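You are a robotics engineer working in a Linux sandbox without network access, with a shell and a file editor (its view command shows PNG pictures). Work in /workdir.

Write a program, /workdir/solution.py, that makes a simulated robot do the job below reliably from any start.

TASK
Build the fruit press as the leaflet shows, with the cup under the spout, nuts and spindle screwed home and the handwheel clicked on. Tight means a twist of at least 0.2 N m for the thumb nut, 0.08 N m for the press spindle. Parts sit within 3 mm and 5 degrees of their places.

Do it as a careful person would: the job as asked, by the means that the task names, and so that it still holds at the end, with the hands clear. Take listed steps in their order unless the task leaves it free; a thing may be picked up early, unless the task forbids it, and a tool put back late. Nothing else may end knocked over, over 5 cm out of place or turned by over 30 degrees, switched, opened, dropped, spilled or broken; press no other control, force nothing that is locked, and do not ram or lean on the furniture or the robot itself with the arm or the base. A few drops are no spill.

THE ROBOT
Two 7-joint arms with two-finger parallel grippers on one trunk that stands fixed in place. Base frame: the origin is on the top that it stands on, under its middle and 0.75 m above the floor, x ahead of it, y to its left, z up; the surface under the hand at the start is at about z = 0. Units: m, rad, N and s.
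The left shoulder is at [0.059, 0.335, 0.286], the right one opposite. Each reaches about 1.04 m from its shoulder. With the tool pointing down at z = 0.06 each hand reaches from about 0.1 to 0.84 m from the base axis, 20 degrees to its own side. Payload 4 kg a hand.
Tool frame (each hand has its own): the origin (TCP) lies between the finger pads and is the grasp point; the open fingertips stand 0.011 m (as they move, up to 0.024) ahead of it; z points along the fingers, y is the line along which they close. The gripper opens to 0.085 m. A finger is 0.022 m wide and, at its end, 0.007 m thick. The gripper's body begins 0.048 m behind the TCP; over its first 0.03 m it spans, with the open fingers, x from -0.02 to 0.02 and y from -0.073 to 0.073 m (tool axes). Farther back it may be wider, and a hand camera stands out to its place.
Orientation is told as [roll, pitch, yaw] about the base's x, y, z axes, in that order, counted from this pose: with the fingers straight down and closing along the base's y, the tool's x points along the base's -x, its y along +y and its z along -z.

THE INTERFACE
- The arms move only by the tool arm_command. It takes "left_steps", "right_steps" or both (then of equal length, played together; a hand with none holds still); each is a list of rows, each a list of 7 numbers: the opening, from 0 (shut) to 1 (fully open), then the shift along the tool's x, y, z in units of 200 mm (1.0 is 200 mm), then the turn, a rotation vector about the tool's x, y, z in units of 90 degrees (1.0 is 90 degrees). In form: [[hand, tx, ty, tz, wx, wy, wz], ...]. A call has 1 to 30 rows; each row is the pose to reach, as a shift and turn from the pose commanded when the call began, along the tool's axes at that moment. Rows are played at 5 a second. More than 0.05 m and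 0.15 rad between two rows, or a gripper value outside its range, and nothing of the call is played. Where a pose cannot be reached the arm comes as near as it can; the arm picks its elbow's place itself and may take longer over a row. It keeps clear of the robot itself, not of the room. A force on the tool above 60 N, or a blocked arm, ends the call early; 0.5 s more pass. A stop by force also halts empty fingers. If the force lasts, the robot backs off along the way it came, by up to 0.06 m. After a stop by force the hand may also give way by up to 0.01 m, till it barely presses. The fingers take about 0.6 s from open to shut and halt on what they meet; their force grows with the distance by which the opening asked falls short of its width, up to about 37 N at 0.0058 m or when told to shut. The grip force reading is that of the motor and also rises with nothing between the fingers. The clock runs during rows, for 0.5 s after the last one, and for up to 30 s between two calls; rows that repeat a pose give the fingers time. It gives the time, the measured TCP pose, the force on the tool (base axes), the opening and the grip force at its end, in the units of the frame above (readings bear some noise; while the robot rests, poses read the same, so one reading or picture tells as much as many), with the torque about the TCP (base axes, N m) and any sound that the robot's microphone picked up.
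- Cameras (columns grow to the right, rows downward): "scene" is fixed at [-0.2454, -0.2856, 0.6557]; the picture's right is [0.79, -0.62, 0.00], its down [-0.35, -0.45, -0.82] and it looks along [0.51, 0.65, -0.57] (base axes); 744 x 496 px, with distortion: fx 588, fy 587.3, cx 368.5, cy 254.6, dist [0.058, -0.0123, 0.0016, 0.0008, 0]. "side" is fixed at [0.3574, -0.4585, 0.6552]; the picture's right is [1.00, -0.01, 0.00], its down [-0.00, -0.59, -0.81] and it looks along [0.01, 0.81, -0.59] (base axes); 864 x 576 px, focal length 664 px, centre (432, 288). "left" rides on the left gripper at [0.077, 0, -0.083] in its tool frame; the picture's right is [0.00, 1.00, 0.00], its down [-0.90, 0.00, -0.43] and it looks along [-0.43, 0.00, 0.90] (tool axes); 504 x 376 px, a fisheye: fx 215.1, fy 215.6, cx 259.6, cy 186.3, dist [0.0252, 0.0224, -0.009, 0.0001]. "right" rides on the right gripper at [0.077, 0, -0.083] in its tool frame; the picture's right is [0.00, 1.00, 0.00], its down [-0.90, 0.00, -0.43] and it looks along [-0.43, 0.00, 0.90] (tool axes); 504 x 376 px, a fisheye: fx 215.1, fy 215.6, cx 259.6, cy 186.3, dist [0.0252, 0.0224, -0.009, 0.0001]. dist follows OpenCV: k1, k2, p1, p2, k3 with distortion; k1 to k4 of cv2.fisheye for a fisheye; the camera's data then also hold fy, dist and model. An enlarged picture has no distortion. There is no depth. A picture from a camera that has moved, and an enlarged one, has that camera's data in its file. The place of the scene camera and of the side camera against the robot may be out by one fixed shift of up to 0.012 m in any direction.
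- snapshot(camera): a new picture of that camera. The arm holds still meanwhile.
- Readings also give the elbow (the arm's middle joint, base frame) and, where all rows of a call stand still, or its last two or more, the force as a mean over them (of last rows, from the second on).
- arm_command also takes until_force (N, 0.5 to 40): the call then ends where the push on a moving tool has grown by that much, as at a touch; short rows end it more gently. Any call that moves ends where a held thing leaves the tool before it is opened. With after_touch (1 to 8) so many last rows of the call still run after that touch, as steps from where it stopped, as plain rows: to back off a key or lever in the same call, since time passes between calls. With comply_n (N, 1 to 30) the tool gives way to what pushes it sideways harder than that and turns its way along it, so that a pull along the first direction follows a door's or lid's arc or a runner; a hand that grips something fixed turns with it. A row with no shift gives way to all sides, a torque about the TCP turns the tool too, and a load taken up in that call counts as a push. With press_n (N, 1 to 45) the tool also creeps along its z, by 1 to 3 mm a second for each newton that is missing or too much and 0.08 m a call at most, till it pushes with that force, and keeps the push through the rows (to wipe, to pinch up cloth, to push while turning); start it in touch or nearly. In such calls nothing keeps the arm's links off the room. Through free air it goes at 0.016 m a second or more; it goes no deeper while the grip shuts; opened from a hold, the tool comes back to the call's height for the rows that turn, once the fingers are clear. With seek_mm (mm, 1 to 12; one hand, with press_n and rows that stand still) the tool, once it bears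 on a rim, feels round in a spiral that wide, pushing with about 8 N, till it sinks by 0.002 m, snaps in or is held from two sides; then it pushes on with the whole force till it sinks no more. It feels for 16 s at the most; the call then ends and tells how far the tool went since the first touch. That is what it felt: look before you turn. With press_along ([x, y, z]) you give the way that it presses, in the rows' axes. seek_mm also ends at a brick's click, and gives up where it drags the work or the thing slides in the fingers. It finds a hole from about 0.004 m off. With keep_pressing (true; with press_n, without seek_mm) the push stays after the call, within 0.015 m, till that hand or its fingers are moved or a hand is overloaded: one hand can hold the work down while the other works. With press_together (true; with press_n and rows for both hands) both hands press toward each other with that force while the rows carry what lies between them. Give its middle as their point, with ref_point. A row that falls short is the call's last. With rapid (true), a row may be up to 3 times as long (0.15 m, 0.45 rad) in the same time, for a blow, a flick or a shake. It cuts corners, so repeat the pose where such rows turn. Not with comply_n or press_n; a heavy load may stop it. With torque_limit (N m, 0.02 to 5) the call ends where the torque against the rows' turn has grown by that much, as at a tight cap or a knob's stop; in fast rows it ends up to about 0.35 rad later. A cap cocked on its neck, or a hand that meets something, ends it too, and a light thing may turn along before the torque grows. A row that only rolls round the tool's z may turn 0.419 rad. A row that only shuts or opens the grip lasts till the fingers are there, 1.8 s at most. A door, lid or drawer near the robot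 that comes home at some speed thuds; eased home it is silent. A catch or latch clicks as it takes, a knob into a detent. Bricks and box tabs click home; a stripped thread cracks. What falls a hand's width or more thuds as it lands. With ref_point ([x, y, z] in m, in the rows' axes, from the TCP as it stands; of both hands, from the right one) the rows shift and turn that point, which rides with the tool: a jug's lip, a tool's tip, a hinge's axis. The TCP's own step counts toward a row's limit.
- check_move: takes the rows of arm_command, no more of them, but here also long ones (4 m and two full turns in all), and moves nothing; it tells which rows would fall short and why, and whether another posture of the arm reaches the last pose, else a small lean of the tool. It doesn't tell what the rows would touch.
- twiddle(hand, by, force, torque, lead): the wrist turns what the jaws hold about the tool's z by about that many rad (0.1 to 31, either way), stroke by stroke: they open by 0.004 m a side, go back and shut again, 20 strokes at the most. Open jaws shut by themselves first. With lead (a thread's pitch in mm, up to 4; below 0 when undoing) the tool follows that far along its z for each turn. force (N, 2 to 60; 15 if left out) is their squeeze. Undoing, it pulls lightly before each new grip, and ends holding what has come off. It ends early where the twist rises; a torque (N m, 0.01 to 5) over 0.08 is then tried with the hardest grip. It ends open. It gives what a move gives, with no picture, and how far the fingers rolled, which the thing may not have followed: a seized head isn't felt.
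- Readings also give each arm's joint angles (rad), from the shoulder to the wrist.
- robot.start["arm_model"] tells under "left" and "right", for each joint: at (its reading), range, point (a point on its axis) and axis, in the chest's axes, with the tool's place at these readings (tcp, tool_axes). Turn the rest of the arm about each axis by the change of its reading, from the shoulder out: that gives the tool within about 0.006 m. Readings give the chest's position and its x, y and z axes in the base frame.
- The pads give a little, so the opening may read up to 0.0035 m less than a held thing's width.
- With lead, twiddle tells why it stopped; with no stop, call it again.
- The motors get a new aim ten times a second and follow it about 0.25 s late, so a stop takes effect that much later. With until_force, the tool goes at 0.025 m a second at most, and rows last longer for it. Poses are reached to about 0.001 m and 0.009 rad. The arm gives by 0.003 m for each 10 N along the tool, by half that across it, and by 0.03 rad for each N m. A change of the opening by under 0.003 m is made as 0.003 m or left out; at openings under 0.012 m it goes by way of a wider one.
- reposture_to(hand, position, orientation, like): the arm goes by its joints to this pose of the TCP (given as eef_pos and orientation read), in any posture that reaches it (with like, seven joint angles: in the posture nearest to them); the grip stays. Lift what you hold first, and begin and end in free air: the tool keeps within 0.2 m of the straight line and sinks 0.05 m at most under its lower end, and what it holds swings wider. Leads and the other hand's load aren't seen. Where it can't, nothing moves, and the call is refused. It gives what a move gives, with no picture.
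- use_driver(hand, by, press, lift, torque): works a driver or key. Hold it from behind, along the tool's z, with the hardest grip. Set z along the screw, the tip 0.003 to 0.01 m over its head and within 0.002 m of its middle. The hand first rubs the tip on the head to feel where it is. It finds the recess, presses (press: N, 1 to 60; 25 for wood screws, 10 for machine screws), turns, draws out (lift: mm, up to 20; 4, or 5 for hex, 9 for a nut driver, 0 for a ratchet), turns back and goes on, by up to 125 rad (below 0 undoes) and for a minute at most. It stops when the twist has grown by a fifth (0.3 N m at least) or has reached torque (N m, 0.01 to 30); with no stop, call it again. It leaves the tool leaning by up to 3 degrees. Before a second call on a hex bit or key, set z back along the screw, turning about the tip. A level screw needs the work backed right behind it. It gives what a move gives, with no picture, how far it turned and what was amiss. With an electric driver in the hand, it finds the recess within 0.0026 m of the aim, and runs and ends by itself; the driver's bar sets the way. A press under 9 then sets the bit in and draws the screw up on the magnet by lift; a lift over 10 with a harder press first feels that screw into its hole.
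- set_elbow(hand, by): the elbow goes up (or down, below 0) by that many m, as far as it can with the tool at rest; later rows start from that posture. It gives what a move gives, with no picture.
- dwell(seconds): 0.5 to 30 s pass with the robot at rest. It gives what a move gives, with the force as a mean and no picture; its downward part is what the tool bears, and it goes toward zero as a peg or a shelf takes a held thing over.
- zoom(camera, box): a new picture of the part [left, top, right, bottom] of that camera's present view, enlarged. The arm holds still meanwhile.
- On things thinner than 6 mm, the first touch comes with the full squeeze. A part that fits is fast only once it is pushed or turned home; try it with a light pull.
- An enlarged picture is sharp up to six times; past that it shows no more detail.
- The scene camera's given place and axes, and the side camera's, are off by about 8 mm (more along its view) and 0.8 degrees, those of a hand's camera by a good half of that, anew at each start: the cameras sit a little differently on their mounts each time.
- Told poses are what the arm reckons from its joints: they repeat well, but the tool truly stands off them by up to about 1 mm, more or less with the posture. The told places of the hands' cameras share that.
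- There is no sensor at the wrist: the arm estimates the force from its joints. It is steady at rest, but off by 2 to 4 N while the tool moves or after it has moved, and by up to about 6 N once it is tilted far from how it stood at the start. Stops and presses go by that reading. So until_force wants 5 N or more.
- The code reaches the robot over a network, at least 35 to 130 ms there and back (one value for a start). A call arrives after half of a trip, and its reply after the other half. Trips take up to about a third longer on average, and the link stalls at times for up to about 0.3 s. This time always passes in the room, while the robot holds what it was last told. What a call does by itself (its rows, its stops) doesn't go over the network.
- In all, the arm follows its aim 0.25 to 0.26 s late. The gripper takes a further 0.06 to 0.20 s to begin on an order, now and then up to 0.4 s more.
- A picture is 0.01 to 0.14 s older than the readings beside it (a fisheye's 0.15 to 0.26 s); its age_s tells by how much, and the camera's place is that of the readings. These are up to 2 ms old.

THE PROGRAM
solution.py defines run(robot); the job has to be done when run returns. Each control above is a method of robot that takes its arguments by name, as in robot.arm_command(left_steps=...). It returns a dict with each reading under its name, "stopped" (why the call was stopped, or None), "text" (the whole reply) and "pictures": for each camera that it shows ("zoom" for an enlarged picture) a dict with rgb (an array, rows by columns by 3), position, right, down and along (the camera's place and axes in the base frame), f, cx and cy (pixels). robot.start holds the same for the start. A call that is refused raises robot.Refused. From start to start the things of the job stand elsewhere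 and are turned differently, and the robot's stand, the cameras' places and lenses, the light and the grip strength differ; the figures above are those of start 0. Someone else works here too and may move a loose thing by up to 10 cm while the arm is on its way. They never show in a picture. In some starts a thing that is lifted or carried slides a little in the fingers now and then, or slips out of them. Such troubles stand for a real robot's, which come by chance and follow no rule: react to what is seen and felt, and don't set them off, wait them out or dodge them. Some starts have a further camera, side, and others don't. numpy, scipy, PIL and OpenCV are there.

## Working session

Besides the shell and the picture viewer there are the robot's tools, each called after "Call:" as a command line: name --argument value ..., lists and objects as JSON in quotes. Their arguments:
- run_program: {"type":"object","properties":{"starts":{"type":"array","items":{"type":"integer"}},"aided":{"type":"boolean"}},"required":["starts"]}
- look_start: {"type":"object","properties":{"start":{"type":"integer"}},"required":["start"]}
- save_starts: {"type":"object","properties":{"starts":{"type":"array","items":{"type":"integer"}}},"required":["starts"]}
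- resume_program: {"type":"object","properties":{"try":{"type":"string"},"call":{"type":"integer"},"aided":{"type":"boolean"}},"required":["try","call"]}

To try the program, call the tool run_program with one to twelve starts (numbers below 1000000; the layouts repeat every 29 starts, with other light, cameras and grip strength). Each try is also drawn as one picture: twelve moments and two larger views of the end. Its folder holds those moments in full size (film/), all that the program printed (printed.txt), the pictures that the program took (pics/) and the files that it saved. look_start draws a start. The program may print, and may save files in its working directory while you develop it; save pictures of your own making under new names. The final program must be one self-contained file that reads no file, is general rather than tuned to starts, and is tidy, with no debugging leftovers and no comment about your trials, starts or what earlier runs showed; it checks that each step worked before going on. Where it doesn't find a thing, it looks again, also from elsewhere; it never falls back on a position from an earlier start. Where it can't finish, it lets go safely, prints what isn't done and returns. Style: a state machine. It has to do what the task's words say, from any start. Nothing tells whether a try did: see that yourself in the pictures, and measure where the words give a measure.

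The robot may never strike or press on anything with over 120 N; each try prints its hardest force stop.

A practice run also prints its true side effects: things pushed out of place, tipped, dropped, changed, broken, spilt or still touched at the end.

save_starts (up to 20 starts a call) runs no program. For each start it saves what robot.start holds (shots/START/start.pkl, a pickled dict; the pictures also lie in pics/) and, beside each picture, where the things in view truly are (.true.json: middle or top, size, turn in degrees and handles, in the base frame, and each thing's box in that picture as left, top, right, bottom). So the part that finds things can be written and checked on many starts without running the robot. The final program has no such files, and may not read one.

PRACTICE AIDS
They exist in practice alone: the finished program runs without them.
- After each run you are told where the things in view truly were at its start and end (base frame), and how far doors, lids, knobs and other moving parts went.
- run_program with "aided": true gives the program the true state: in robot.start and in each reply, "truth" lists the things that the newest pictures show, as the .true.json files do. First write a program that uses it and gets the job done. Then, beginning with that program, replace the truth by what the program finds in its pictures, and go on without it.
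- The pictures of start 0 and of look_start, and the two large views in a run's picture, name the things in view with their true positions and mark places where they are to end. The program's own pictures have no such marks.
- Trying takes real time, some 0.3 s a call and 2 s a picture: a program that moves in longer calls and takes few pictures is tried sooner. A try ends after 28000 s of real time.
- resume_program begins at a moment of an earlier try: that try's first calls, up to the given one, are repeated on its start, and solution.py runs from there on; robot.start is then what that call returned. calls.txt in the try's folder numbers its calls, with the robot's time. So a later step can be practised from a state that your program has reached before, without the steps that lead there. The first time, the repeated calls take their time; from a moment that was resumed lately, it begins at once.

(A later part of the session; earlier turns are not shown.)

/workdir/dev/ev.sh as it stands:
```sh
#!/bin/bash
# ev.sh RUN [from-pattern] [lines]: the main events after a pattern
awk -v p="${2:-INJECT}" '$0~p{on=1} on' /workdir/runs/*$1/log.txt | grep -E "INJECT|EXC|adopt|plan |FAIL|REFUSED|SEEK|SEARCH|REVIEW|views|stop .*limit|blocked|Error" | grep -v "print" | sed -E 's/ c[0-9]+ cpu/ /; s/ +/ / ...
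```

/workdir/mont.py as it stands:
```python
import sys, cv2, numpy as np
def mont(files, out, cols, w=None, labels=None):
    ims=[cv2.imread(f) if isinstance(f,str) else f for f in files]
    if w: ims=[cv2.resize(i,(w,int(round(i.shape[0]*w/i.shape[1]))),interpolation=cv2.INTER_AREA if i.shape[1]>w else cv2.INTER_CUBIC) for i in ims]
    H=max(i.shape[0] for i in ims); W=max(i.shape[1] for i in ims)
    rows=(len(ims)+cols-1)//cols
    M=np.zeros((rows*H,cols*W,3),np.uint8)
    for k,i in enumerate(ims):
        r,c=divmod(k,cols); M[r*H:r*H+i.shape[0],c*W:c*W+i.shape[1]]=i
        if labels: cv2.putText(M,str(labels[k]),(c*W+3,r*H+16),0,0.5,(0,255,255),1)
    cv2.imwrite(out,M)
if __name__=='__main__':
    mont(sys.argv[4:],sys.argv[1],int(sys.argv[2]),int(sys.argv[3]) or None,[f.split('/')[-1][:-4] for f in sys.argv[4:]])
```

```bash
cd /workdir; cat src/i_builder.py
```

```text
# -------------------------------------------------------------------------------- state machine

LOOKOUTS = [("left", 440, 100), ("left", 255, 290), ("left", 440, 500), ("left", 255, 700), ("right", 255, -80), ("right", 440, -300), ("right", 255, -520)]
INVENTORY = [STAND, PAN, FULL_RACK, *[STAVE] * 6, YOKE, HOOP, PLUNGER, HOLDER, CUP, WHEEL, NUT, NUT, SPINDLE]
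ATTEMPTS, SEARCHES, SETBACKS = 14, 4, 40


class State(Enum):
    SURVEY = auto()
    CALIBRATE = auto()
    TAKE_STOCK = auto()
    CHOOSE = auto()
    REVIEW = auto()
    SEARCH = auto()
    APPROACH = auto()
    GRIP = auto()
    CARRY = auto()
    SEAT = auto()
    PUT_DOWN = auto()
    CHECK = auto()
    SCREW = auto()
    PRESS = auto()
    RECOVER = auto()
    FINISH = auto()


class Builder:
    """The state machine: each state is the method of its name, which returns the next state."""

    def __init__(self, robot):
        self.robot, self.table, self.steps = robot, Table(), leaflet_steps()
        self.hands = {side: Hand(robot, side) for side in SHOULDERS}
        self.hand, self.parked = self.hands["left"], set()
        self.scans, self.doubts = [], []
        self.surveyed = self.clicked = False
        self.setbacks = self.searches = self.reviews = 0
        self.stand = self.step = self.part = self.transfer = self.place = self.hold = self.first_hold = None

    def run(self):
        state = State.SURVEY
        while state:
            try:
                state = getattr(self, state.name.lower())()
            except (Setback, self.robot.Refused) as setback:
                print(f"{state.name.lower()}: {setback}")
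                self.setbacks += 1
                if state is State.FINISH:
                    break
                if isinstance(setback, Slipped):
                    self.hand.held_width, self.part.pose = None, self.hand.tool @ self.hold
                    self.table.lose(self.part)
                state = State.RECOVER if self.setbacks < SETBACKS else State.FINISH
        undone = [step.name for step in self.steps if not step.done]
        print("Not done: " + ", ".join(undone) if undone else "The fruit press is built.")

    # Moving

    def space(self):
        held = [self.part] if self.hand.held_width else []
        return Space(self.table.heights(without=held), self.table.corner, {side: hand.joints for side, hand in self.hands.items()})

    def skin(self):
        skin = hand_skin(self.hand.gap)
        return np.r_[skin, apply(self.hold, self.part.kind.shape.skin)] if self.hand.held_width else skin

    def travel(self, joints):
        """Takes the working arm to a posture; returns whether there is a clear way."""
        hand = self.hand
        route = next(self.space().routes(hand.side, hand.joints, joints, self.skin()), None)
        if route is None:
            return False
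        self.parked.discard(hand.side)
        rise, postures = route
        if rise:
            hand.move(raised(hand.aim, rise), settle=0)
        for station in postures:
            start = hand.joints
            pieces = int((abs(station - start) / (0.9, 0.9, 0.9, 0.9, 0.9, 0.9, 2.5)).max()) + 1
            for piece in range(1, pieces + 1):
                hand.swing(start + (station - start) * piece / pieces)
        if abs(postures[-1] - joints).max() > 0.01:
            hand.move(forward(hand.side, joints)[2])
        return True

    def reach(self, tool):
        """Takes the working hand to a pose; returns whether it has room there and on the way."""
        found = self.space().reach(self.hand.side, tool, self.skin())
        return bool(found) and found[1] > -3 and self.travel(found[0])

    def go(self, *tools):
        """Takes the working hand to the first of some poses that it can reach."""
        if not any(map(self.reach, tools)):
            raise Setback("the hand has no room where it is to go")

    def park(self, side):
        if side not in self.parked:
            self.hand = self.hands[side]
            if not self.travel(PARKED):
                raise Setback("there is no clear way for the arm")
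            self.parked.add(side)

    def use(self, side):
        """Works with one hand from now on, with the other arm out of its way."""
        self.park("right" if side == "left" else "left")
        self.hand = self.hands[side]
        return self.hand

    def bring(self, tools, sides, opening, room=3):
        """Brings a hand, opened as asked, to whichever of some poses with their costs is easiest; returns whether it could.

        tools gives the poses for an arm.
        """
        space, options = self.space(), []
        space.postures = dict.fromkeys(SHOULDERS, PARKED)
        for side in sides:
            for cost, tool in tools(side):
                found = space.reach(side, tool, hand_skin(opening))
                if found and found[1] > room:
                    options.append((cost + strain(found[0]) - min(found[1], 20) + 2 * (side != self.hand.side), side, found[0]))
        for _, side, joints in sorted(options, key=itemgetter(0))[:2]:
            self.use(side).set_opening(opening)
            if self.travel(joints):
                return True
        return False

    def face(self, point, yaw, distance, sides, opening=FULL_OPENING):
        """Points a hand's camera at a point from one side; returns whether it could."""
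        tools = []
        for pitch in (0, -12, 12, 24):
            camera = pointing(yaw, pitch) @ CAMERA_MOUNT
            tools.append((abs(pitch) / 6, shift(*point) @ frame(axes=camera[:3, :3]) @ shift(z=-distance) @ inv(CAMERA_MOUNT)))
        return self.bring(lambda side: tools, sides, opening, room=18)

    # Seeing

    def scan(self):
        """Pictures the whole table from above."""
        self.scans = []
        for side, x, y in LOOKOUTS:
            camera = pointing(180, (440 - x) / 20) @ CAMERA_MOUNT
            camera[:3, 3] = x, y, 650 - x / 4
            if y < self.table.corner[1] - 110:
                self.use(side).set_opening(FULL_OPENING)
                if self.reach(camera @ inv(CAMERA_MOUNT)):
                    self.scans.append(self.hand.look_about())
                    if not self.surveyed:
                        self.table.find_walls(self.scans[-1])

    def discover(self, thing, rests):
        """Looks for a lost thing in the scans; returns whether it is there."""
        table = self.table
        if not table.adopt(thing, table.search_scans(thing, rests, self.scans)):
            return False
        if thing.kind is FULL_RACK:
            thing.kind = RACK
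            for stave, slot in zip([other for other in table.lost if other.kind is STAVE], RACK_SLOTS):
                table.put(stave, thing.pose @ slot, thing)
        return True

    def measure(self, thing, doubt, reaches, view=None, least=CONVINCING, **options):
        """Looks at a thing and corrects its pose; returns whether it is there."""
        view = view or self.hand.look(thing.middle, thing.kind.shape.radius + reaches[0] + 10)
        merit, pose = self.table.match(thing, [view], doubt, reaches, **options)
        if merit > least:
            self.table.move(thing, pose)
        return merit > least

    def missing(self, thing):
        self.table.refute(thing)
        raise Setback(f"the {thing.kind.name} is not where it seemed to be")

    def measure_held(self):
        """Sees how the part sits in the fingers, where it can only slide and turn between the pads."""
        tool, part = self.hand.tool, self.part
        for _ in range(3):
            view = self.hand.look(apply(tool @ self.hold, part.kind.shape.centre), part.kind.shape.radius + 14)
            part.pose = tool @ self.first_hold
            self.measure(part, IN_HAND, COARSE[1:], view, plane=tool @ turn("x", 90))
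            self.hold = inv(tool) @ part.pose
            if part.is_at(tool @ self.first_hold, 2.5, 3):
                break
            self.first_hold = self.hold

    def measure_base(self):
        """Looks at where the step's part is to go; returns whether its base is there."""
        if self.hand.held_width:
            self.part.pose = self.hand.tool @ self.hold
        place = (self.base.pose @ self.step.place)[:3, 3]
        view = self.hand.look(np.r_[place[:2], (place[2] + self.base.pose[2, 3]) / 2 + 10], self.step.focus)
        return self.measure(self.base, STEADY, FINE, view, least=FAINT)

    def doubt(self, point):
        """Has a place looked at from all sides before the work goes on."""
        if all(norm(point[:2] - other[:2]) > 70 for other in self.doubts):
            self.doubts.append(np.r_[point[:2], 90 if norm(point[:2] - self.stand.middle[:2]) < 120 else 25])
        return State.CHOOSE

    # Keeping track

    @property
    def base(self):
        """What the present step's part goes on."""
        return next((step.part for step in self.steps if step.kind is self.step.base), self.stand)

    @property
    def goal(self):
        """Where the held part is to come to rest."""
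        return self.base.pose @ self.place if self.transfer.final else self.transfer.goal

    def loose_parts(self):
        placed = [step.part for step in self.steps]
        return [thing for thing in self.table.things if thing.kind.pinches and thing not in placed]

    def next_step(self):
        """The first step that is not done, after taking back those whose part has left its place."""
        for step in self.steps:
            if step.part and not step.part.on:
                step.part, step.done = None, False
        return next((step for step in self.steps if not step.done), None)

    def complete(self, how):
        step = self.step
        step.done, step.part.pose = True, self.base.pose @ step.place
        print(f"{step.name}: {how}")
        following = self.next_step()
        return self.doubt(self.stand.middle) if following is None or following.kind is HOOP else State.CHOOSE

    def errands(self, goal):
        """What may be moved for the present step, the most wanted first: parts with their goal, or with None to put them aside."""
        step, loose = self.step, self.loose_parts()
        placed = [other for other in self.steps if other.part]
        later = [other.part for other in self.steps[self.steps.index(step):] if other.part]
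        on_top = [other.part for other in placed if other.kind is placed[-1].kind and not other.perch]
        if later and later[-1].kind is not step.kind:
            return [(part, None) for part in on_top]
        strays = [part for part in loose if not part.on and part.bottom > 6 and norm((part.middle - self.stand.middle)[:2]) < 130]
        wanted = sorted(strays, key=lambda part: -part.middle[2]) or sorted(
            (part for part in loose if part.kind is step.kind), key=lambda part: (bool(part.on), norm(part.middle - goal[:3, 3])))
        if not wanted:
            return []

        def gap(part):
            if part in later and not strays:
                return norm((part.middle - goal[:3, 3])[:2])
            return wanted[0].kind.shape.distances(apply(inv(wanted[0].pose) @ part.pose, part.kind.shape.skin)).min()

        in_the_way = sorted((part for part in loose + (on_top if strays else later) if part not in wanted and gap(part) < 50), key=gap)
        return [(part, goal if part.kind is step.kind else None) for part in wanted] + [(part, None) for part in in_the_way]

    # The states

    def survey(self):
        table = self.table
        table.things, table.lost = [], [Thing(kind, shift()) for kind in INVENTORY]
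        self.stand = table.lost[0]
        for hand in self.hands.values():
            hand.lens.error = np.zeros(6)
        if not self.setbacks:
            table.find_walls([self.hand.look(apply(self.hand.tool @ CAMERA_MOUNT, (0, 0, 100)), 110)])
        self.scan()
        table.find_leaflets(sum(self.scans, []))
        if not self.discover(self.stand, STAND.rests):
            raise Setback("the stand is not to be seen")
        table.map_clutter(sum(self.scans, []))
        return State.CALIBRATE

    def calibrate(self):
        stand = self.stand
        for side in ("right", "left"):
            hand, views, finger_views = self.use(side), [], []
            for yaw, distance, opening in ((60, 330, 85), (140, 410, 50), (220, 330, 20), (300, 410, 85)):
                if self.face(apply(stand.pose, (15, 0, 60)), bearing(side, stand.pose) + yaw + 25 * self.setbacks, distance, [side], opening):
                    views.append(hand.look(stand.middle, 150))
                hand.set_opening(opening)
                finger_views.append(hand.look(apply(hand.tool, (11, 0, 0)), opening / 2 + 22))
            for _ in range(2):
                stand.pose = calibrate(hand.lens, finger_views, STAND.shape, stand.pose, views)
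                _, pose = self.table.match(stand, views, LEVEL, FINE, lookalikes=True) if views else (0, stand.pose)
                stand.pose = flat(*pose[:2, 3], yaw_of(pose))
            if any(judge(STAND, stand.pose, [view], STEADY, FINE, [])[0] < CONVINCING for view in views):
                self.missing(stand)
        return State.TAKE_STOCK

    def take_stock(self):
        table = self.table
        table.things = [self.stand]
        table.find_leaflets(sum(self.scans, []))
        for thing in table.lost:
            thing.pose = self.stand.pose
        for thing in table.lost[:]:
            if thing.kind is not STAVE:
                self.discover(thing, thing.kind.rests[:1])
        table.map_clutter(sum(self.scans, []))
        self.surveyed = True
        return State.CHOOSE

    def choose(self):
        if self.doubts:
            return State.REVIEW
        if not any(thing.kind.pinches for thing in self.table.lost):
            self.searches = 0
        elif self.searches < SEARCHES:
            return State.SEARCH
        step = self.step = self.next_step()
        if step is None or step.attempts > ATTEMPTS:
            return State.FINISH
        place = self.base.pose @ step.place
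        step.part = step.part or next((part for part in self.loose_parts() if part.kind is step.kind and part.sits_at(place, step.perch)), None)
        step.attempts += 1
        if step.part:
            step.part.on = self.base
            return State.SCREW if step.lead else State.PRESS if step.perch else self.complete("in place")
        errands = self.errands(raised(place, step.perch))
        for part, goal in errands:
            self.transfer = Planner(self.table, part, step.failures, step.daring).best(goal)
            if self.transfer:
                self.part, part.pose, self.place = part, self.transfer.source, inv(self.base.pose) @ self.transfer.goal
                return State.APPROACH
        self.part = errands[0][0] if errands else next((part for part in self.loose_parts() if part.kind is step.kind), None)
        step.attempts, step.daring = step.attempts + 2, step.daring + 9
        raise Setback(f"no hand can take the {step.kind.name} to its place")

    def review(self):
        point, views = self.doubts.pop(0), []
        self.reviews += 1
        for yaw in 47 * self.reviews + np.array([0, 120, 240]):
            if any(self.face(point, yaw + change, 400, SHOULDERS) for change in (0, 35, -35)):
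                views.append(self.hand.look(point, 190))
        if views:
            self.table.review(views, point)
            for thing in self.table.lost[:]:
                if thing.kind.pinches:
                    self.table.find(thing, views, point, 210)
        return State.CHOOSE

    def search(self):
        """Looks for the lost parts all over the table, and every other time about the things that hide most."""
        print("looking for the " + ", the ".join(thing.kind.name for thing in self.table.lost))
        self.searches += 1
        if self.searches % 2:
            self.scan()
            for thing in self.table.lost[:]:
                if thing in self.table.lost:
                    self.discover(thing, thing.kind.rests)
        else:
            for thing in [self.stand, *self.table.all(RACK), *self.table.lost]:
                self.doubt(thing.middle)
        return State.CHOOSE

    def approach(self):
        hand, part = self.use(self.transfer.side), self.part
        hand.set_opening(self.transfer.pinch.opening)
        ready = part.pose @ self.transfer.grip @ shift(z=-Planner.BACK_OFF)
        self.go(*(raised(ready, height) for height in (max(25, 125 - ready[2, 3]), 70, 140)))
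        if not self.measure(part, LEVEL, COARSE, lookalikes=True):
            self.missing(part)
        return State.GRIP if part.is_at(self.transfer.source, 6, 8) else State.CHOOSE

    def grip(self):
        hand, part, pinch, grip = self.hand, self.part, self.transfer.pinch, self.transfer.grip
        ready = grip @ shift(z=-Planner.BACK_OFF)
        hand.home_in(part.pose @ ready)
        if not self.measure(part, LEVEL, FINE):
            self.missing(part)
        if not part.is_at(self.transfer.source, 8, 10):
            hand.rise(50)
            return State.CHOOSE
        hand.home_in(part.pose @ ready)
        hand.feel(hand.aim @ shift(z=Planner.BACK_OFF))
        if norm(hand.tool[:3, 3] - (part.pose @ grip)[:3, 3]) > 4:
            raise Setback(f"the fingers met something on their way round the {part.kind.name}")
        hand.set_opening(0)
        if not hand.holds(pinch.width):
            hand.set_opening(pinch.opening)
            self.table.refute(part)
            raise Setback(f"the fingers did not close on the {part.kind.name}")
        hand.held_width, part.on = hand.gap, None
        self.hold = self.first_hold = twist(untwist(inv(hand.tool) @ part.pose @ grip) * (1, 0, 1, 0, 1, 0)) @ inv(grip)
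        if part.kind is STAVE and self.transfer.final and part.is_at(self.goal, 9, 16):
            hand.feel(self.goal @ inv(self.hold), pace=2)
            part.pose = self.goal
            return State.CHECK
        beside = ndimage.maximum_filter(self.table.heights(without=[part]), 3)[cells_of(apply(part.pose, part.kind.shape.skin))]
        if beside.max() > part.top + 20:
            hand.feel(part.pose @ ready)
        if hand.feel(raised(hand.aim, np.clip(beside.max() - part.bottom + 12, 35, 90)), force=25):
            part.pose = hand.tool @ self.hold
            hand.set_opening(pinch.opening)
            raise Setback(f"the {part.kind.name} is caught")
        return State.CARRY

    def carry(self):
        self.measure_held()
        self.go(raised(self.goal, self.step.hover - self.step.perch + 30 if self.transfer.final else 25) @ inv(self.hold))
        return State.SEAT if self.transfer.final else State.PUT_DOWN

    def seat(self):
        hand, step = self.hand, self.step
        hover = step.hover - step.perch

        def shortfall():
            return (hand.tool @ self.hold)[2, 3] - self.goal[2, 3] - step.drop

        if not self.measure_base():
            raise Setback(f"the {step.base.name} is not where it was")
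        for attempt in range(3):
            self.measure_held()
            hand.home_in(raised(self.goal, hover) @ inv(self.hold))
            self.measure_base()
            self.measure_held()
            hand.home_in(raised(self.goal, hover) @ inv(self.hold))
            hand.feel(raised(hand.aim, (step.drop or -3) - hover), force=8, pace=3)
            if 4 < shortfall() < (hover if attempt else hover - 14):
                hand.play([hand.aim] * 4, press_n=9, seek_mm=4, press_along=(-hand.aim[2, :3]).tolist())
            if shortfall() < 4:
                self.part.pose = raised(hand.tool @ self.hold, -step.drop - shortfall())
                return State.CHECK
            hand.rise(hover - step.drop - shortfall() + 5)
        raise Setback(f"the {step.name} does not go into its place")

    def put_down(self):
        hand = self.hand
        self.measure_held()
        if not hand.feel(raised(self.goal, 12) @ inv(self.hold)):
            hand.feel(raised(hand.aim, -17), force=6, pace=2.5)
        self.part.pose = self.goal
        return State.CHECK

    def check(self):
        hand, part, final = self.hand, self.part, self.transfer.final
        hand.set_opening(self.transfer.pinch.opening)
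        if not final:
            hand.move(hand.aim @ shift(z=-20), pace=8)
        hand.rise(45)
        if not self.measure(part, SEATED if final else LEVEL, COARSE, leaning=final):
            self.missing(part)
        return self.doubt(part.middle) if final and not part.sits_at(self.goal) else State.CHOOSE

    def screw(self):
        step, part = self.step, self.step.part
        pinch = part.kind.pinches[0]
        height = pinch.grip(0, pinch.reach)[2, 3]

        def over(side, lift=0.0):
            """The tool at the end of a stroke."""
            return shift(*part.middle[:2], part.bottom + height + lift) @ pointing(bearing(side, part.pose) + 90)

        if not self.bring(lambda side: [(0, over(side, 45))], SHOULDERS, pinch.opening):
            raise Setback(f"no hand reaches the {step.name}")
        hand, side = self.hand, self.hand.side
        self.measure_base()
        if not self.measure(part, SEATED, FINE):
            raise Setback(f"the {step.name} is not where it was")
        hand.home_in(over(side, 22))
        self.measure(part, SEATED, FINE)
        hand.home_in(over(side))
        tight = False
        for _ in range(int(2 * step.perch / step.lead) + 8):
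            rolls = np.arange(yaw_of(inv(over(side)) @ hand.aim), -180, -23)
            hand.play([over(side) @ turn("z", roll) for roll in (*rolls, -180, -180)])
            stopped = hand.call("twiddle", hand=side, by=np.pi, lead=step.lead, torque=step.torque)
            hand.opening, tight = hand.gap, stopped and "twist" in hand.reply["stopped"]
            self.measure(part, (0.3, 0.3, 3, 0.3, 0.3, 0.1), FINE)
            if stopped:
                break
        hand.rise(45)
        self.measure_base()
        if not (self.measure(part, LOOSE, FINE) and tight and part.sits_at(self.base.pose @ step.place)):
            raise Setback(f"the {step.name} is not home and tight")
        return self.complete("screwed home")

    def press(self):
        step, part = self.step, self.step.part
        cap = apply(part.pose, (0, 0, 18 + fingertip(0)))
        if not self.bring(lambda side: [(0, shift(*cap) @ shift(z=35) @ pointing(yaw)) for yaw in range(0, 360, 30)], SHOULDERS, 0):
            raise Setback(f"no hand reaches the {step.name}")
        hand = self.hand
        hand.home_in(frame(cap + (0, 0, 8), hand.aim[:3, :3]))
        hand.feel(raised(hand.aim, -14), force=8, pace=3)
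        hand.play([hand.aim] * 12, press_n=min(27 + 3 * step.attempts, 45))
        self.clicked |= bool(hand.reply.get("heard"))
        hand.rise(40)
        hand.set_opening(FULL_OPENING)
        self.measure_base()
        place = self.base.pose @ step.place
        if not (self.measure(part, LOOSE, FINE) and part.sits_at(place) and (self.clicked or part.is_at(place, 1.2, 5))):
            raise Setback(f"the {step.name} has not clicked on")
        return self.complete("clicked on")

    def recover(self):
        """Backs off, puts a held part aside, and has the place of the setback looked at."""
        hand = self.hand
        if hand.tool[2, 3] < 300:
            hand.rise(40)
        if not self.surveyed:
            return State.SURVEY
        self.doubt(hand.tool[:3, 3] if hand.held_width or not self.part else self.part.middle)
        if self.transfer:
            self.step.failures.append(self.transfer)
        if not hand.held_width:
            return State.CHOOSE
        spot = Planner(self.table, self.part).aside(self.transfer, self.hold, hand.tool[:3, 3])
        self.transfer = replace(self.transfer, goal=self.transfer.source if spot is None else spot, final=False)
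        return State.CARRY

    def finish(self):
        hand = self.hand
        if hand.held_width:
            hand.feel(raised(hand.aim, -hand.tool[2, 3]), force=6)
            hand.set_opening(self.transfer.pinch.opening)
            hand.rise(50)
        for side in (hand.side, *SHOULDERS):
            self.park(side)
        return None
```

```bash
cd /workdir; export OMP_NUM_THREADS=1; tail -25 runs/040_start99/log.txt | cut -c1-220; python3 dev/rv.py 040_start99 258 259 260 100 116 178; for s in 101 106 38 62 95; do echo == $s; bash dev/ev.sh 040_start$s "" 300 150 | grep -E "hoop|INJECT|EXC" | tail -14; done
```

```text
[1964 c1030 cpu425] RECOVER hoop right 
[1966 c1031 cpu425]   ABORT
[1966 c1031 cpu425] FINISH hoop right 
[1972 c1033 cpu425]   print Not done: hoop, plunger, yoke, thumb nut 1, thumb nut 2, spindle, handwheel
[1972 c1033 cpu425] END 
    stand [341.4  45.2   0.   -0.    0.  -93.5] 
    leaflet [517.5  30.    0.    0.    0.    0. ] 
    leaflet [ 535. -680.    0.    0.    0.    0.] 
    rack [ 252.3 -199.1   -0.1    0.1    0.    86.2] 
    stave [ 323.8   79.6   64.    -0.    -0.  -153.5] 
    stave [359.1   8.9  64.    0.    0.   26.5] 
    stave [319.6  11.3  64.   -0.    0.  -33.5] 
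    stave [363.2  77.2  64.    0.   -0.  146.5] 
    yoke [120.3 -65.5  -0.1   0.    0.   78.1] 
    hoop [277.8 244.3  48.4  90.   -0.  -45.4] 
    plunger [ 424.3 -171.6   -0.     0.    -0.    -3.1] 
    holder [ 425.2 -265.2    0.     0.     0.    -0. ] 
    cup [335.4 -50.6  14.   -0.    0.  -93.5] 
    handwheel [ 567.4 -359.8   -0.     0.     0.    -0. ] 
    nut [282.4 375.9  -0.   -0.    0.   -0. ] 
    nut [ 352.4 -323.    -0.    -0.    -0.    -0. ] 
    spindle [ 210.6 -313.2   14.   177.7   90.  -177.7] 
    stave [380.8  41.8  64.    0.   -0.   86.5] 
    pan [341.4  44.2  60.   -0.    0.  -93.5] 
    stave [302.   46.6  64.   -0.    0.  -93.5]
== 101
[294 115] INJECT hoop flipped
[736 140] plan hoop hoop right cost 8 w 12 lean 0 0 [235 343 0 0 0 -96] [404 72 121 0 0 -50]
[755 173] plan hoop hoop left cost 53 w 3 lean 48 50 RELAY [ 234 343 16 -180 0 143] [184 246 48 90 60 0 ]
[836 179] plan hoop hoop left cost 26 w 12 lean 59 36 [185 246 48 90 0 0 ] [404 72 121 0 0 -50]
== 106
[785 139] INJECT hoop 0.61 [348 394 218 -1 -2 101]
[788 139] EXC Slipped injected
[790 139] REVIEW hoop left [347 394 25 ]
[812 145] adopt True hoop 0.89 [330 423 -1 0 0 -4] next ['0.51', '0.51']
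[812 146] plan hoop hoop left cost 8 w 12 lean 0 0 [330 423 -1 0 0 -64] [365 253 121 0 0 -74]
== 38
[280 89] INJECT hoop flipped
[781 120] plan hoop hoop right cost 6 w 12 lean 0 0 [ 82 176 -0 0 0 -157] [383 -40 121 0 0 130]
[802 155] plan hoop hoop left cost 54 w 3 lean 48 50 RELAY [ 82 176 15 -180 0 82] [277 166 48 90 60 0 ]
[885 164] plan hoop hoop right cost 26 w 12 lean 59 36 [277 166 48 -90 -60 180 ] [383 -40 121 0 0 10]
== 62
[280 104] INJECT hoop flipped
[406 112] EXC Slipped the part slipped out of the fingers
[794 150] plan hoop hoop right cost 7 w 12 lean 12 12 [197 202 -0 0 0 134] [423 16 121 0 0 126]
[813 190] plan hoop hoop left cost 54 w 3 lean 48 50 RELAY [ 197 202 15 -180 0 134] [226 235 48 90 60 -45 ]
[893 196] plan hoop hoop right cost 26 w 12 lean 59 36 [226 235 48 -90 -60 134] [ 423 16 121 0 0 -173]
== 95
[761 146] v128 measure hoop FAIL 0.37 (0.37 0.36 of 1) -> [ 565 186 150 -109 -32 100]
[761 146] EXC Setback the hoop is not where it seemed to be
[763 146] REVIEW hoop right [558 188 25.]
[798 150] v131 many hoop FAIL 0.36 (0.36 0.40 of 4) -> [ 566 188 150 -109 -34 101]
[798 172] adopt True hoop 0.76 [452 131 230 55 52 61 ] next ['0.66', '0.53']
[798 177] plan hoop hoop left cost 26 w 12 lean 32 48 [ 452 131 230 -55 -52 -119 ] [424 217 121 0 0 -2]
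[838 177] v132 measure hoop FAIL 0.13 (0.13 0.12 of 1) -> [ 451 130 230 -55 -52 -118]
[838 177] EXC Setback the hoop is not where it seemed to be
[838 177] REVIEW hoop left [459 130 90 ]
[863 180] v135 many hoop FAIL 0.38 (0.38 0.37 of 4) -> [ 448 130 229 -58 -51 -113]
[863 199] adopt False hoop 0.40 [593 273 177 153 70 127] next ['0.38', '0.33']
[863 199] SEARCH hoop left 
[924 217] adopt True hoop 0.90 [347 590 48 90 0 109] next ['0.37', '0.36']
[924 235] plan hoop hoop left cost 32 w 12 lean 50 48 [347 590 48 90 0 109] [424 217 121 0 0 -62]
```

View /workdir/tmp/m.png

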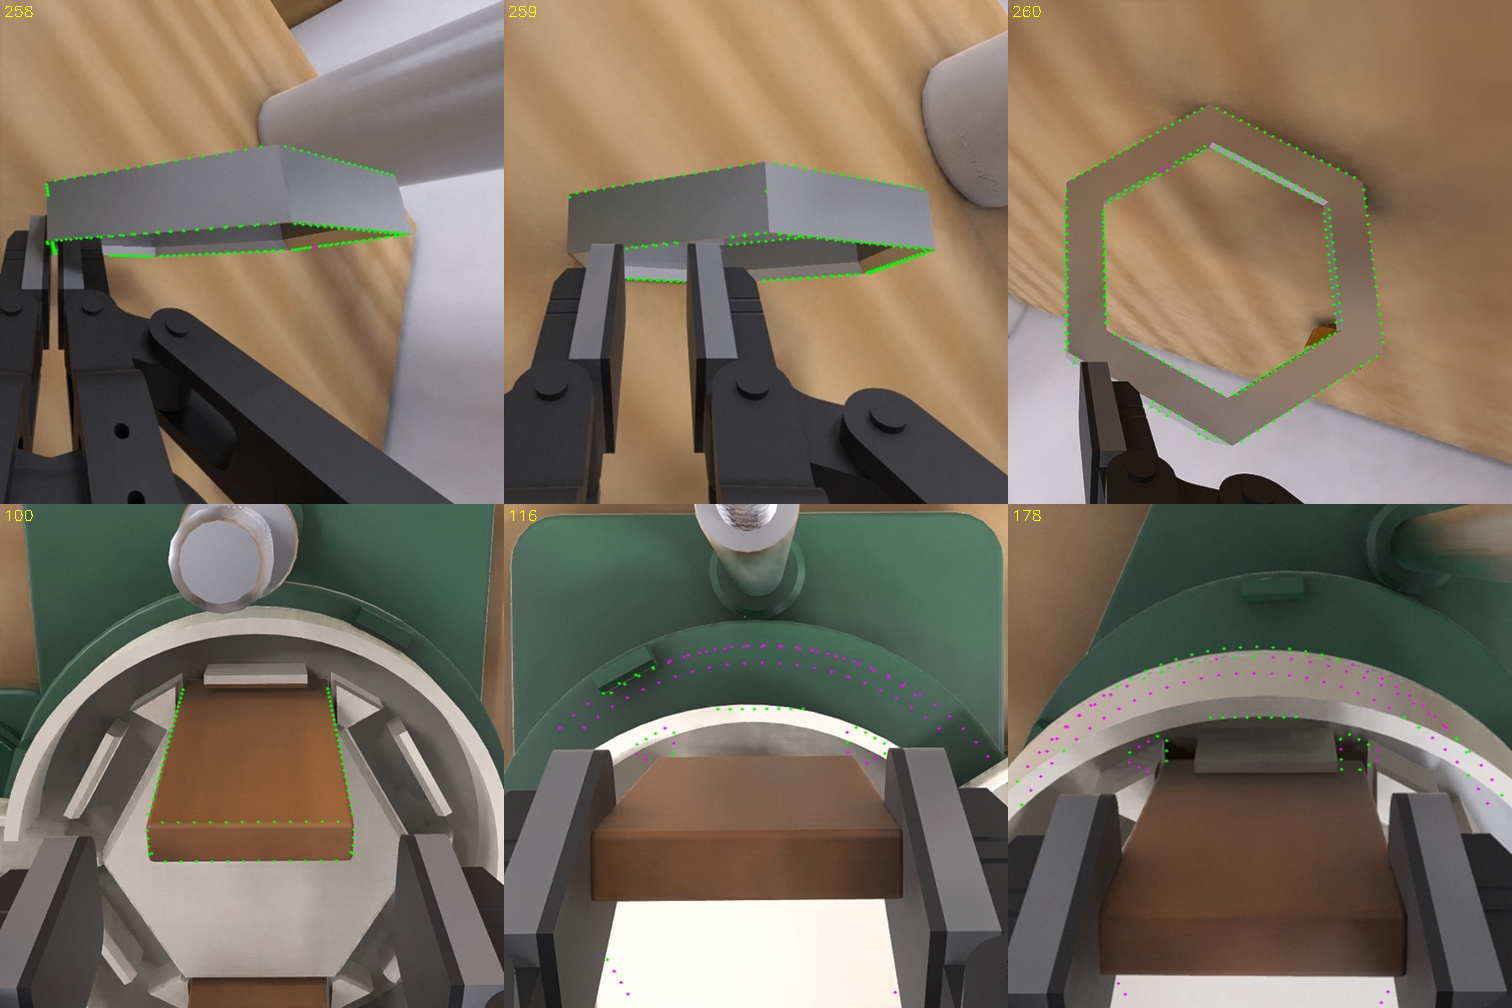

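```bash
cd /workdir; export OMP_NUM_THREADS=1; awk -F'[[ ]' '$2>=505 && $2<=800' runs/040_start99/log.txt | cut -c1-190; python3 dev/rv.py 040_start99 91 92 93 94 95 99
```

```text
[505 c274 cpu125]   v86 measure stave OK 0.90  d [ 0.2  0.  -0.1  0.  -0.2 -0.5] -> [380.9  39.8  63.9   0.3  -0.1  85.7]
[505 c274 cpu125] CHOOSE stave 1 right 
[505 c274 cpu125]   print stave 1: in place
[505 c274 cpu125] CHOOSE stave 1 right 
[505 c274 cpu126]   plan stave_2 stave left cost 3.6 w 36 lean 0 0  [ 254.7 -163.2   11.9    0.1    0.    86.2] [302.6  45.8  64.    0.   -0.   86.1]
[505 c274 cpu126] APPROACH stave 2 right 
[517 c280 cpu126]   v87 measure stave OK 0.99  d [ 0.1  0.9 -0.   0.  -0.  -0.3] -> [ 253.8 -163.    11.8    0.1    0.    86. ]
[517 c280 cpu126] GRIP stave 2 left 
[524 c286 cpu127]   v88 measure stave OK 1.00  d [ 0.6 -0.7 -0.1  0.  -0.  -0.2] -> [ 254.6 -162.5   11.8    0.1    0.    85.7]
[536 c294 cpu127] CARRY stave 2 left 
[536 c295 cpu127]   v89 held stave OK 0.99  d [ 0.2  0.  -0.6  0.1 -0.1  0.1] -> [ 254.6 -161.9   46.2    0.2   -0.1   85.7]
[540 c297 cpu127] SEAT stave 2 left 
[540 c298 cpu127]   v90 base pan OK 0.93  d [ 0.1  0.3 -0.   0.  -0.  -0. ] -> [342.2  43.   60.   -0.    0.  -94. ]
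[540 c299 cpu127]   v91 held stave OK 0.86  d [ 0.  -2.1  0.5 -4.1  0.   0. ] -> [304.5  45.8 117.1  -4.1  -0.1  86.1]
[540 c300 cpu127]   v92 held stave OK 0.89  d [ 0.  -0.2 -0.2 -0.4 -0.   0. ] -> [304.7  45.8 116.9  -4.5  -0.1  86.1]
[548 c306 cpu128]   v93 base pan OK 1.00  d [-0.3 -0.3 -0.   0.  -0.   0. ] -> [342.   43.3  60.   -0.    0.  -93.9]
[548 c307 cpu128]   v94 held stave OK 0.87  d [ 0.  -0.2 -0.2 -0.4  0.   0. ] -> [303.3  46.9  85.9  -0.1  -0.1  86.1]
[557 c313 cpu128]   stop arm_command stopped in row 10 (left hand): the force on the tool changed by as much as was asked; the commanded pose now l heard None
[557 c313 cpu128] CHECK stave 2 left 
[560 c316 cpu128]   v95 measure stave OK 1.00 (0.65 1.00 of 6) d [-0.1  0.8 -1.8  7.2  0.2 -0.6] -> [301.1  45.8  62.2   7.5   0.2  85.1]
[560 c316 cpu128] CHOOSE stave 2 left 
[560 c316 cpu128] REVIEW stave 2 left [305.6  45.5  90. ]
[586 c324 cpu129]   views [96, 97, 98]
[586 c324 cpu130]   v98 many stand OK 0.89  d [-0.5  0.3 -0.9  0.1  0.2  0.2] -> [342.1  44.2  -0.9   0.1   0.2 -93.8]
[586 c324 cpu130]   v98 many stave OK 0.85  d [ 0.3  1.  -2.7 -0.1 -0.3 -0.3] -> [380.4  41.   61.3  -0.1  -0.3  85.7]
[586 c324 cpu130]   v98 many stave OK 0.91  d [ 0.6  1.2 -0.7  1.5  0.3  0.7] -> [299.8  46.5  61.6   8.9   0.3  85.9]
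[586 c324 cpu131]   v98 many pan OK 0.93  d [-0.  -1.6 -2.2  0.1  0.2 -0.3] -> [340.4  43.5  57.8   0.1   0.2 -94.2]
[586 c324 cpu131]   v98 many cup OK 0.95  d [-0.2  0.3 -2.3 -0.2 -0.3 -0. ] -> [335.4 -51.9  11.7  -0.2  -0.3 -94. ]
[586 c324 cpu131] CHOOSE stave 2 left 
[586 c324 cpu131]   plan stave_2 stave right cost 4.2 w 36 lean 7 0  [301.1  45.8  62.2  -7.5  -0.2 -94.9] [302.6  46.   64.    0.   -0.   86.1]
[586 c324 cpu131] APPROACH stave 2 left 
[605 c329 cpu132]   v99 measure stave OK 0.96  d [-0.   1.   0.1 -0.  -0.1  0.4] -> [302.   45.7  62.2  -7.5  -0.2 -94.5]
[605 c329 cpu132] GRIP stave 2 right 
[611 c334 cpu132]   v100 measure stave OK 0.97  d [-0.   0.   0.  -0.  -0.   0.1] -> [302.   45.8  62.2  -7.5  -0.2 -94.4]
[623 c342 cpu132]   stop arm_command stopped in row 8 (right hand): the force on the tool changed by as much as was asked; the commanded pose now l heard None
[623 c342 cpu132]   EXC Slipped the part slipped out of the fingers
[623 c342 cpu132]   print grip: the part slipped out of the fingers
[623 c342 cpu132] RECOVER stave 2 right 
[625 c343 cpu132] CHOOSE stave 2 right 
[625 c343 cpu132] REVIEW stave 2 right [305.1  41.   90. ]
[652 c352 cpu133]   views [101, 102, 103]
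[652 c352 cpu134]   v103 many stand OK 0.81  d [ 0.1  0.2 -0.4  0.   0.1  0. ] -> [341.9  43.5  -0.4   0.    0.1 -93.9]
[652 c352 cpu134]   v103 many stave FAIL 0.25 (0.25 0.31 of 4) d [ 1.1  2.6 -0.1  3.9  0.4  1. ] -> [378.9  41.9  63.9   3.9   0.4  87.1]
[652 c352 cpu135]   v103 many pan FAIL 0.44 (0.44 0.53 of 5) d [-0.4  0.1  1.1  4.2 -1.4  0.2] -> [342.1  43.7  61.1   4.2  -1.4 -93.8]
[652 c352 cpu135]   v103 many cup OK 0.95  d [ 0.3  0.4 -1.1  0.1 -0.5  0. ] -> [335.5 -52.4  13.    0.1  -0.5 -94. ]
[652 c352 cpu153]   adopt True stave 0.92 [364.   64.4  66.   13.6   0.6 118.3] next ['0.85', '0.84']
[652 c352 cpu172]   adopt True stave 0.85 [ 308.6   20.7   95.1   70.9   51.6 -176.3] next ['0.84', '0.84']
[652 c352 cpu172] CHOOSE stave 2 right 
[652 c352 cpu230]   plan stave_1 stave left cost 44.4 w 8 lean 44 48  [308.6  20.7  95.1 -70.9 -51.6   3.7] [381.4  40.6  64.   -0.    0.  -93.9]
[652 c352 cpu230] APPROACH stave 1 right 
[698 c358 cpu230]   v104 measure stave OK 1.00  d [-0.4 -0.9 -1.1  0.  -0.  -0. ] -> [308.1  19.4  95.1 -70.9 -51.6   3.7]
[698 c358 cpu230] GRIP stave 1 left 
[705 c364 cpu230]   v105 measure stave OK 1.00  d [ 0.2 -0.1 -1.  -0.3  0.2 -0.1] -> [308.5  18.4  95.1 -70.9 -51.6   3.3]
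[714 c369 cpu230] CARRY stave 1 left 
[714 c370 cpu231]   v106 held stave OK 1.00  d [-1.9  0.   0.2  0.1  1.7  0. ] -> [307.2  19.1 128.3 -69.  -50.8   0.8]
[714 c370 cpu231]   EXC Setback the hand has no room where it is to go
[714 c370 cpu231]   print carry: the hand has no room where it is to go
[714 c370 cpu231] RECOVER stave 1 left 
[716 c371 cpu231] CARRY stave 1 left 
[716 c372 cpu231]   v107 held stave OK 1.00  d [-1.9  0.   0.2  0.   1.7  0. ] -> [307.5  18.8 168.6 -69.  -50.8   0.8]
[723 c374 cpu232] PUT_DOWN stave 1 left 
[723 c375 cpu232]   v108 held stave OK 1.00  d [ 0.1  0.1  0.1  0.1 -0.1  0. ] -> [ 329.   195.2   44.8 -175.4  -88.3   40.3]
[727 c377 cpu232]   stop arm_command stopped in row 8 (left hand): the force on the tool changed by as much as was asked; the commanded pose now li heard None
[727 c377 cpu232] CHECK stave 1 left 
[732 c381 cpu232]   v109 measure stave OK 1.00  d [-0.1 -0.1  2.6  0.1 -0.  -0. ] -> [331.2 196.9  17.9  92.2 -90.  132.9]
[732 c381 cpu232] CHOOSE stave 1 left 
[732 c381 cpu232] REVIEW stave 1 left [294.2  84.8  90. ]
[754 c392 cpu234]   views [110, 111, 112]
[754 c392 cpu236]   v112 many stand OK 0.76 (0.76 0.76 of 6) d [-0.2  0.  -0.8  0.1 -0.   0.1] -> [341.8  43.8  -0.8   0.1  -0.  -93.8]
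[754 c392 cpu236]   v112 many stave OK 0.93  d [-0.2 -0.2 -1.6 -0.3 -0.1  0.5] -> [363.9  64.1  64.4  13.3   0.4 118.7]
[754 c392 cpu237]   v112 many pan FAIL 0.44 (0.44 0.58 of 6) d [-0.1  0.4  0.1  2.   1.  -0.4] -> [342.4  43.4  60.1   2.    1.  -94.3]
[754 c392 cpu237]   v112 many cup OK 0.91  d [ 0.4  0.3 -1.9  0.1 -0.7 -0. ] -> [335.4 -52.5  12.1   0.1  -0.7 -94. ]
[754 c392 cpu237] CHOOSE stave 1 left 
[754 c392 cpu237]   plan stave_1 stave right cost 7.4 w 36 lean 10 24  [364.   64.4  66.   13.6   0.6 118.3] [381.4  40.6  64.    0.   -0.   86.1]
[754 c392 cpu237] APPROACH stave 1 left 
[769 c399 cpu238]   v113 measure stave OK 0.99  d [ 0.2  0.6 -0.2 -0.  -0.2 -0.7] -> [363.3  64.3  66.   13.6   0.6 117.6]
[769 c399 cpu238] GRIP stave 1 right 
[776 c405 cpu238]   v114 measure stave OK 1.00  d [-0.2 -0.  -0.  -0.   0.1  0.4] -> [363.4  64.1  66.   13.6   0.6 117.9]
[789 c413 cpu238] CARRY stave 1 right 
[789 c414 cpu238]   v115 held stave OK 0.99  d [ 0.1 -0.2 -0.5 -0.3 -0.   0.1] -> [363.5  64.4  99.9  13.3   0.5 117.5]
[794 c416 cpu239] SEAT stave 1 right 
[794 c417 cpu239]   v116 base pan FAIL 0.29  d [ 0.7  1.1  0.  -0.   0.  -0.2] -> [343.   42.6  60.   -0.    0.  -94.2]
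[794 c417 cpu239]   EXC Setback the pan is not where it was
[794 c417 cpu239]   print seat: the pan is not where it was
[794 c417 cpu239] RECOVER stave 1 right 
[796 c418 cpu239] CARRY stave 1 right 
[796 c419 cpu239]   v117 held stave OK 0.93  d [ 0.1 -0.1 -0.4 -0.2 -0.1  0. ] -> [381.3  40.  156.    0.1   0.   86. ]
```

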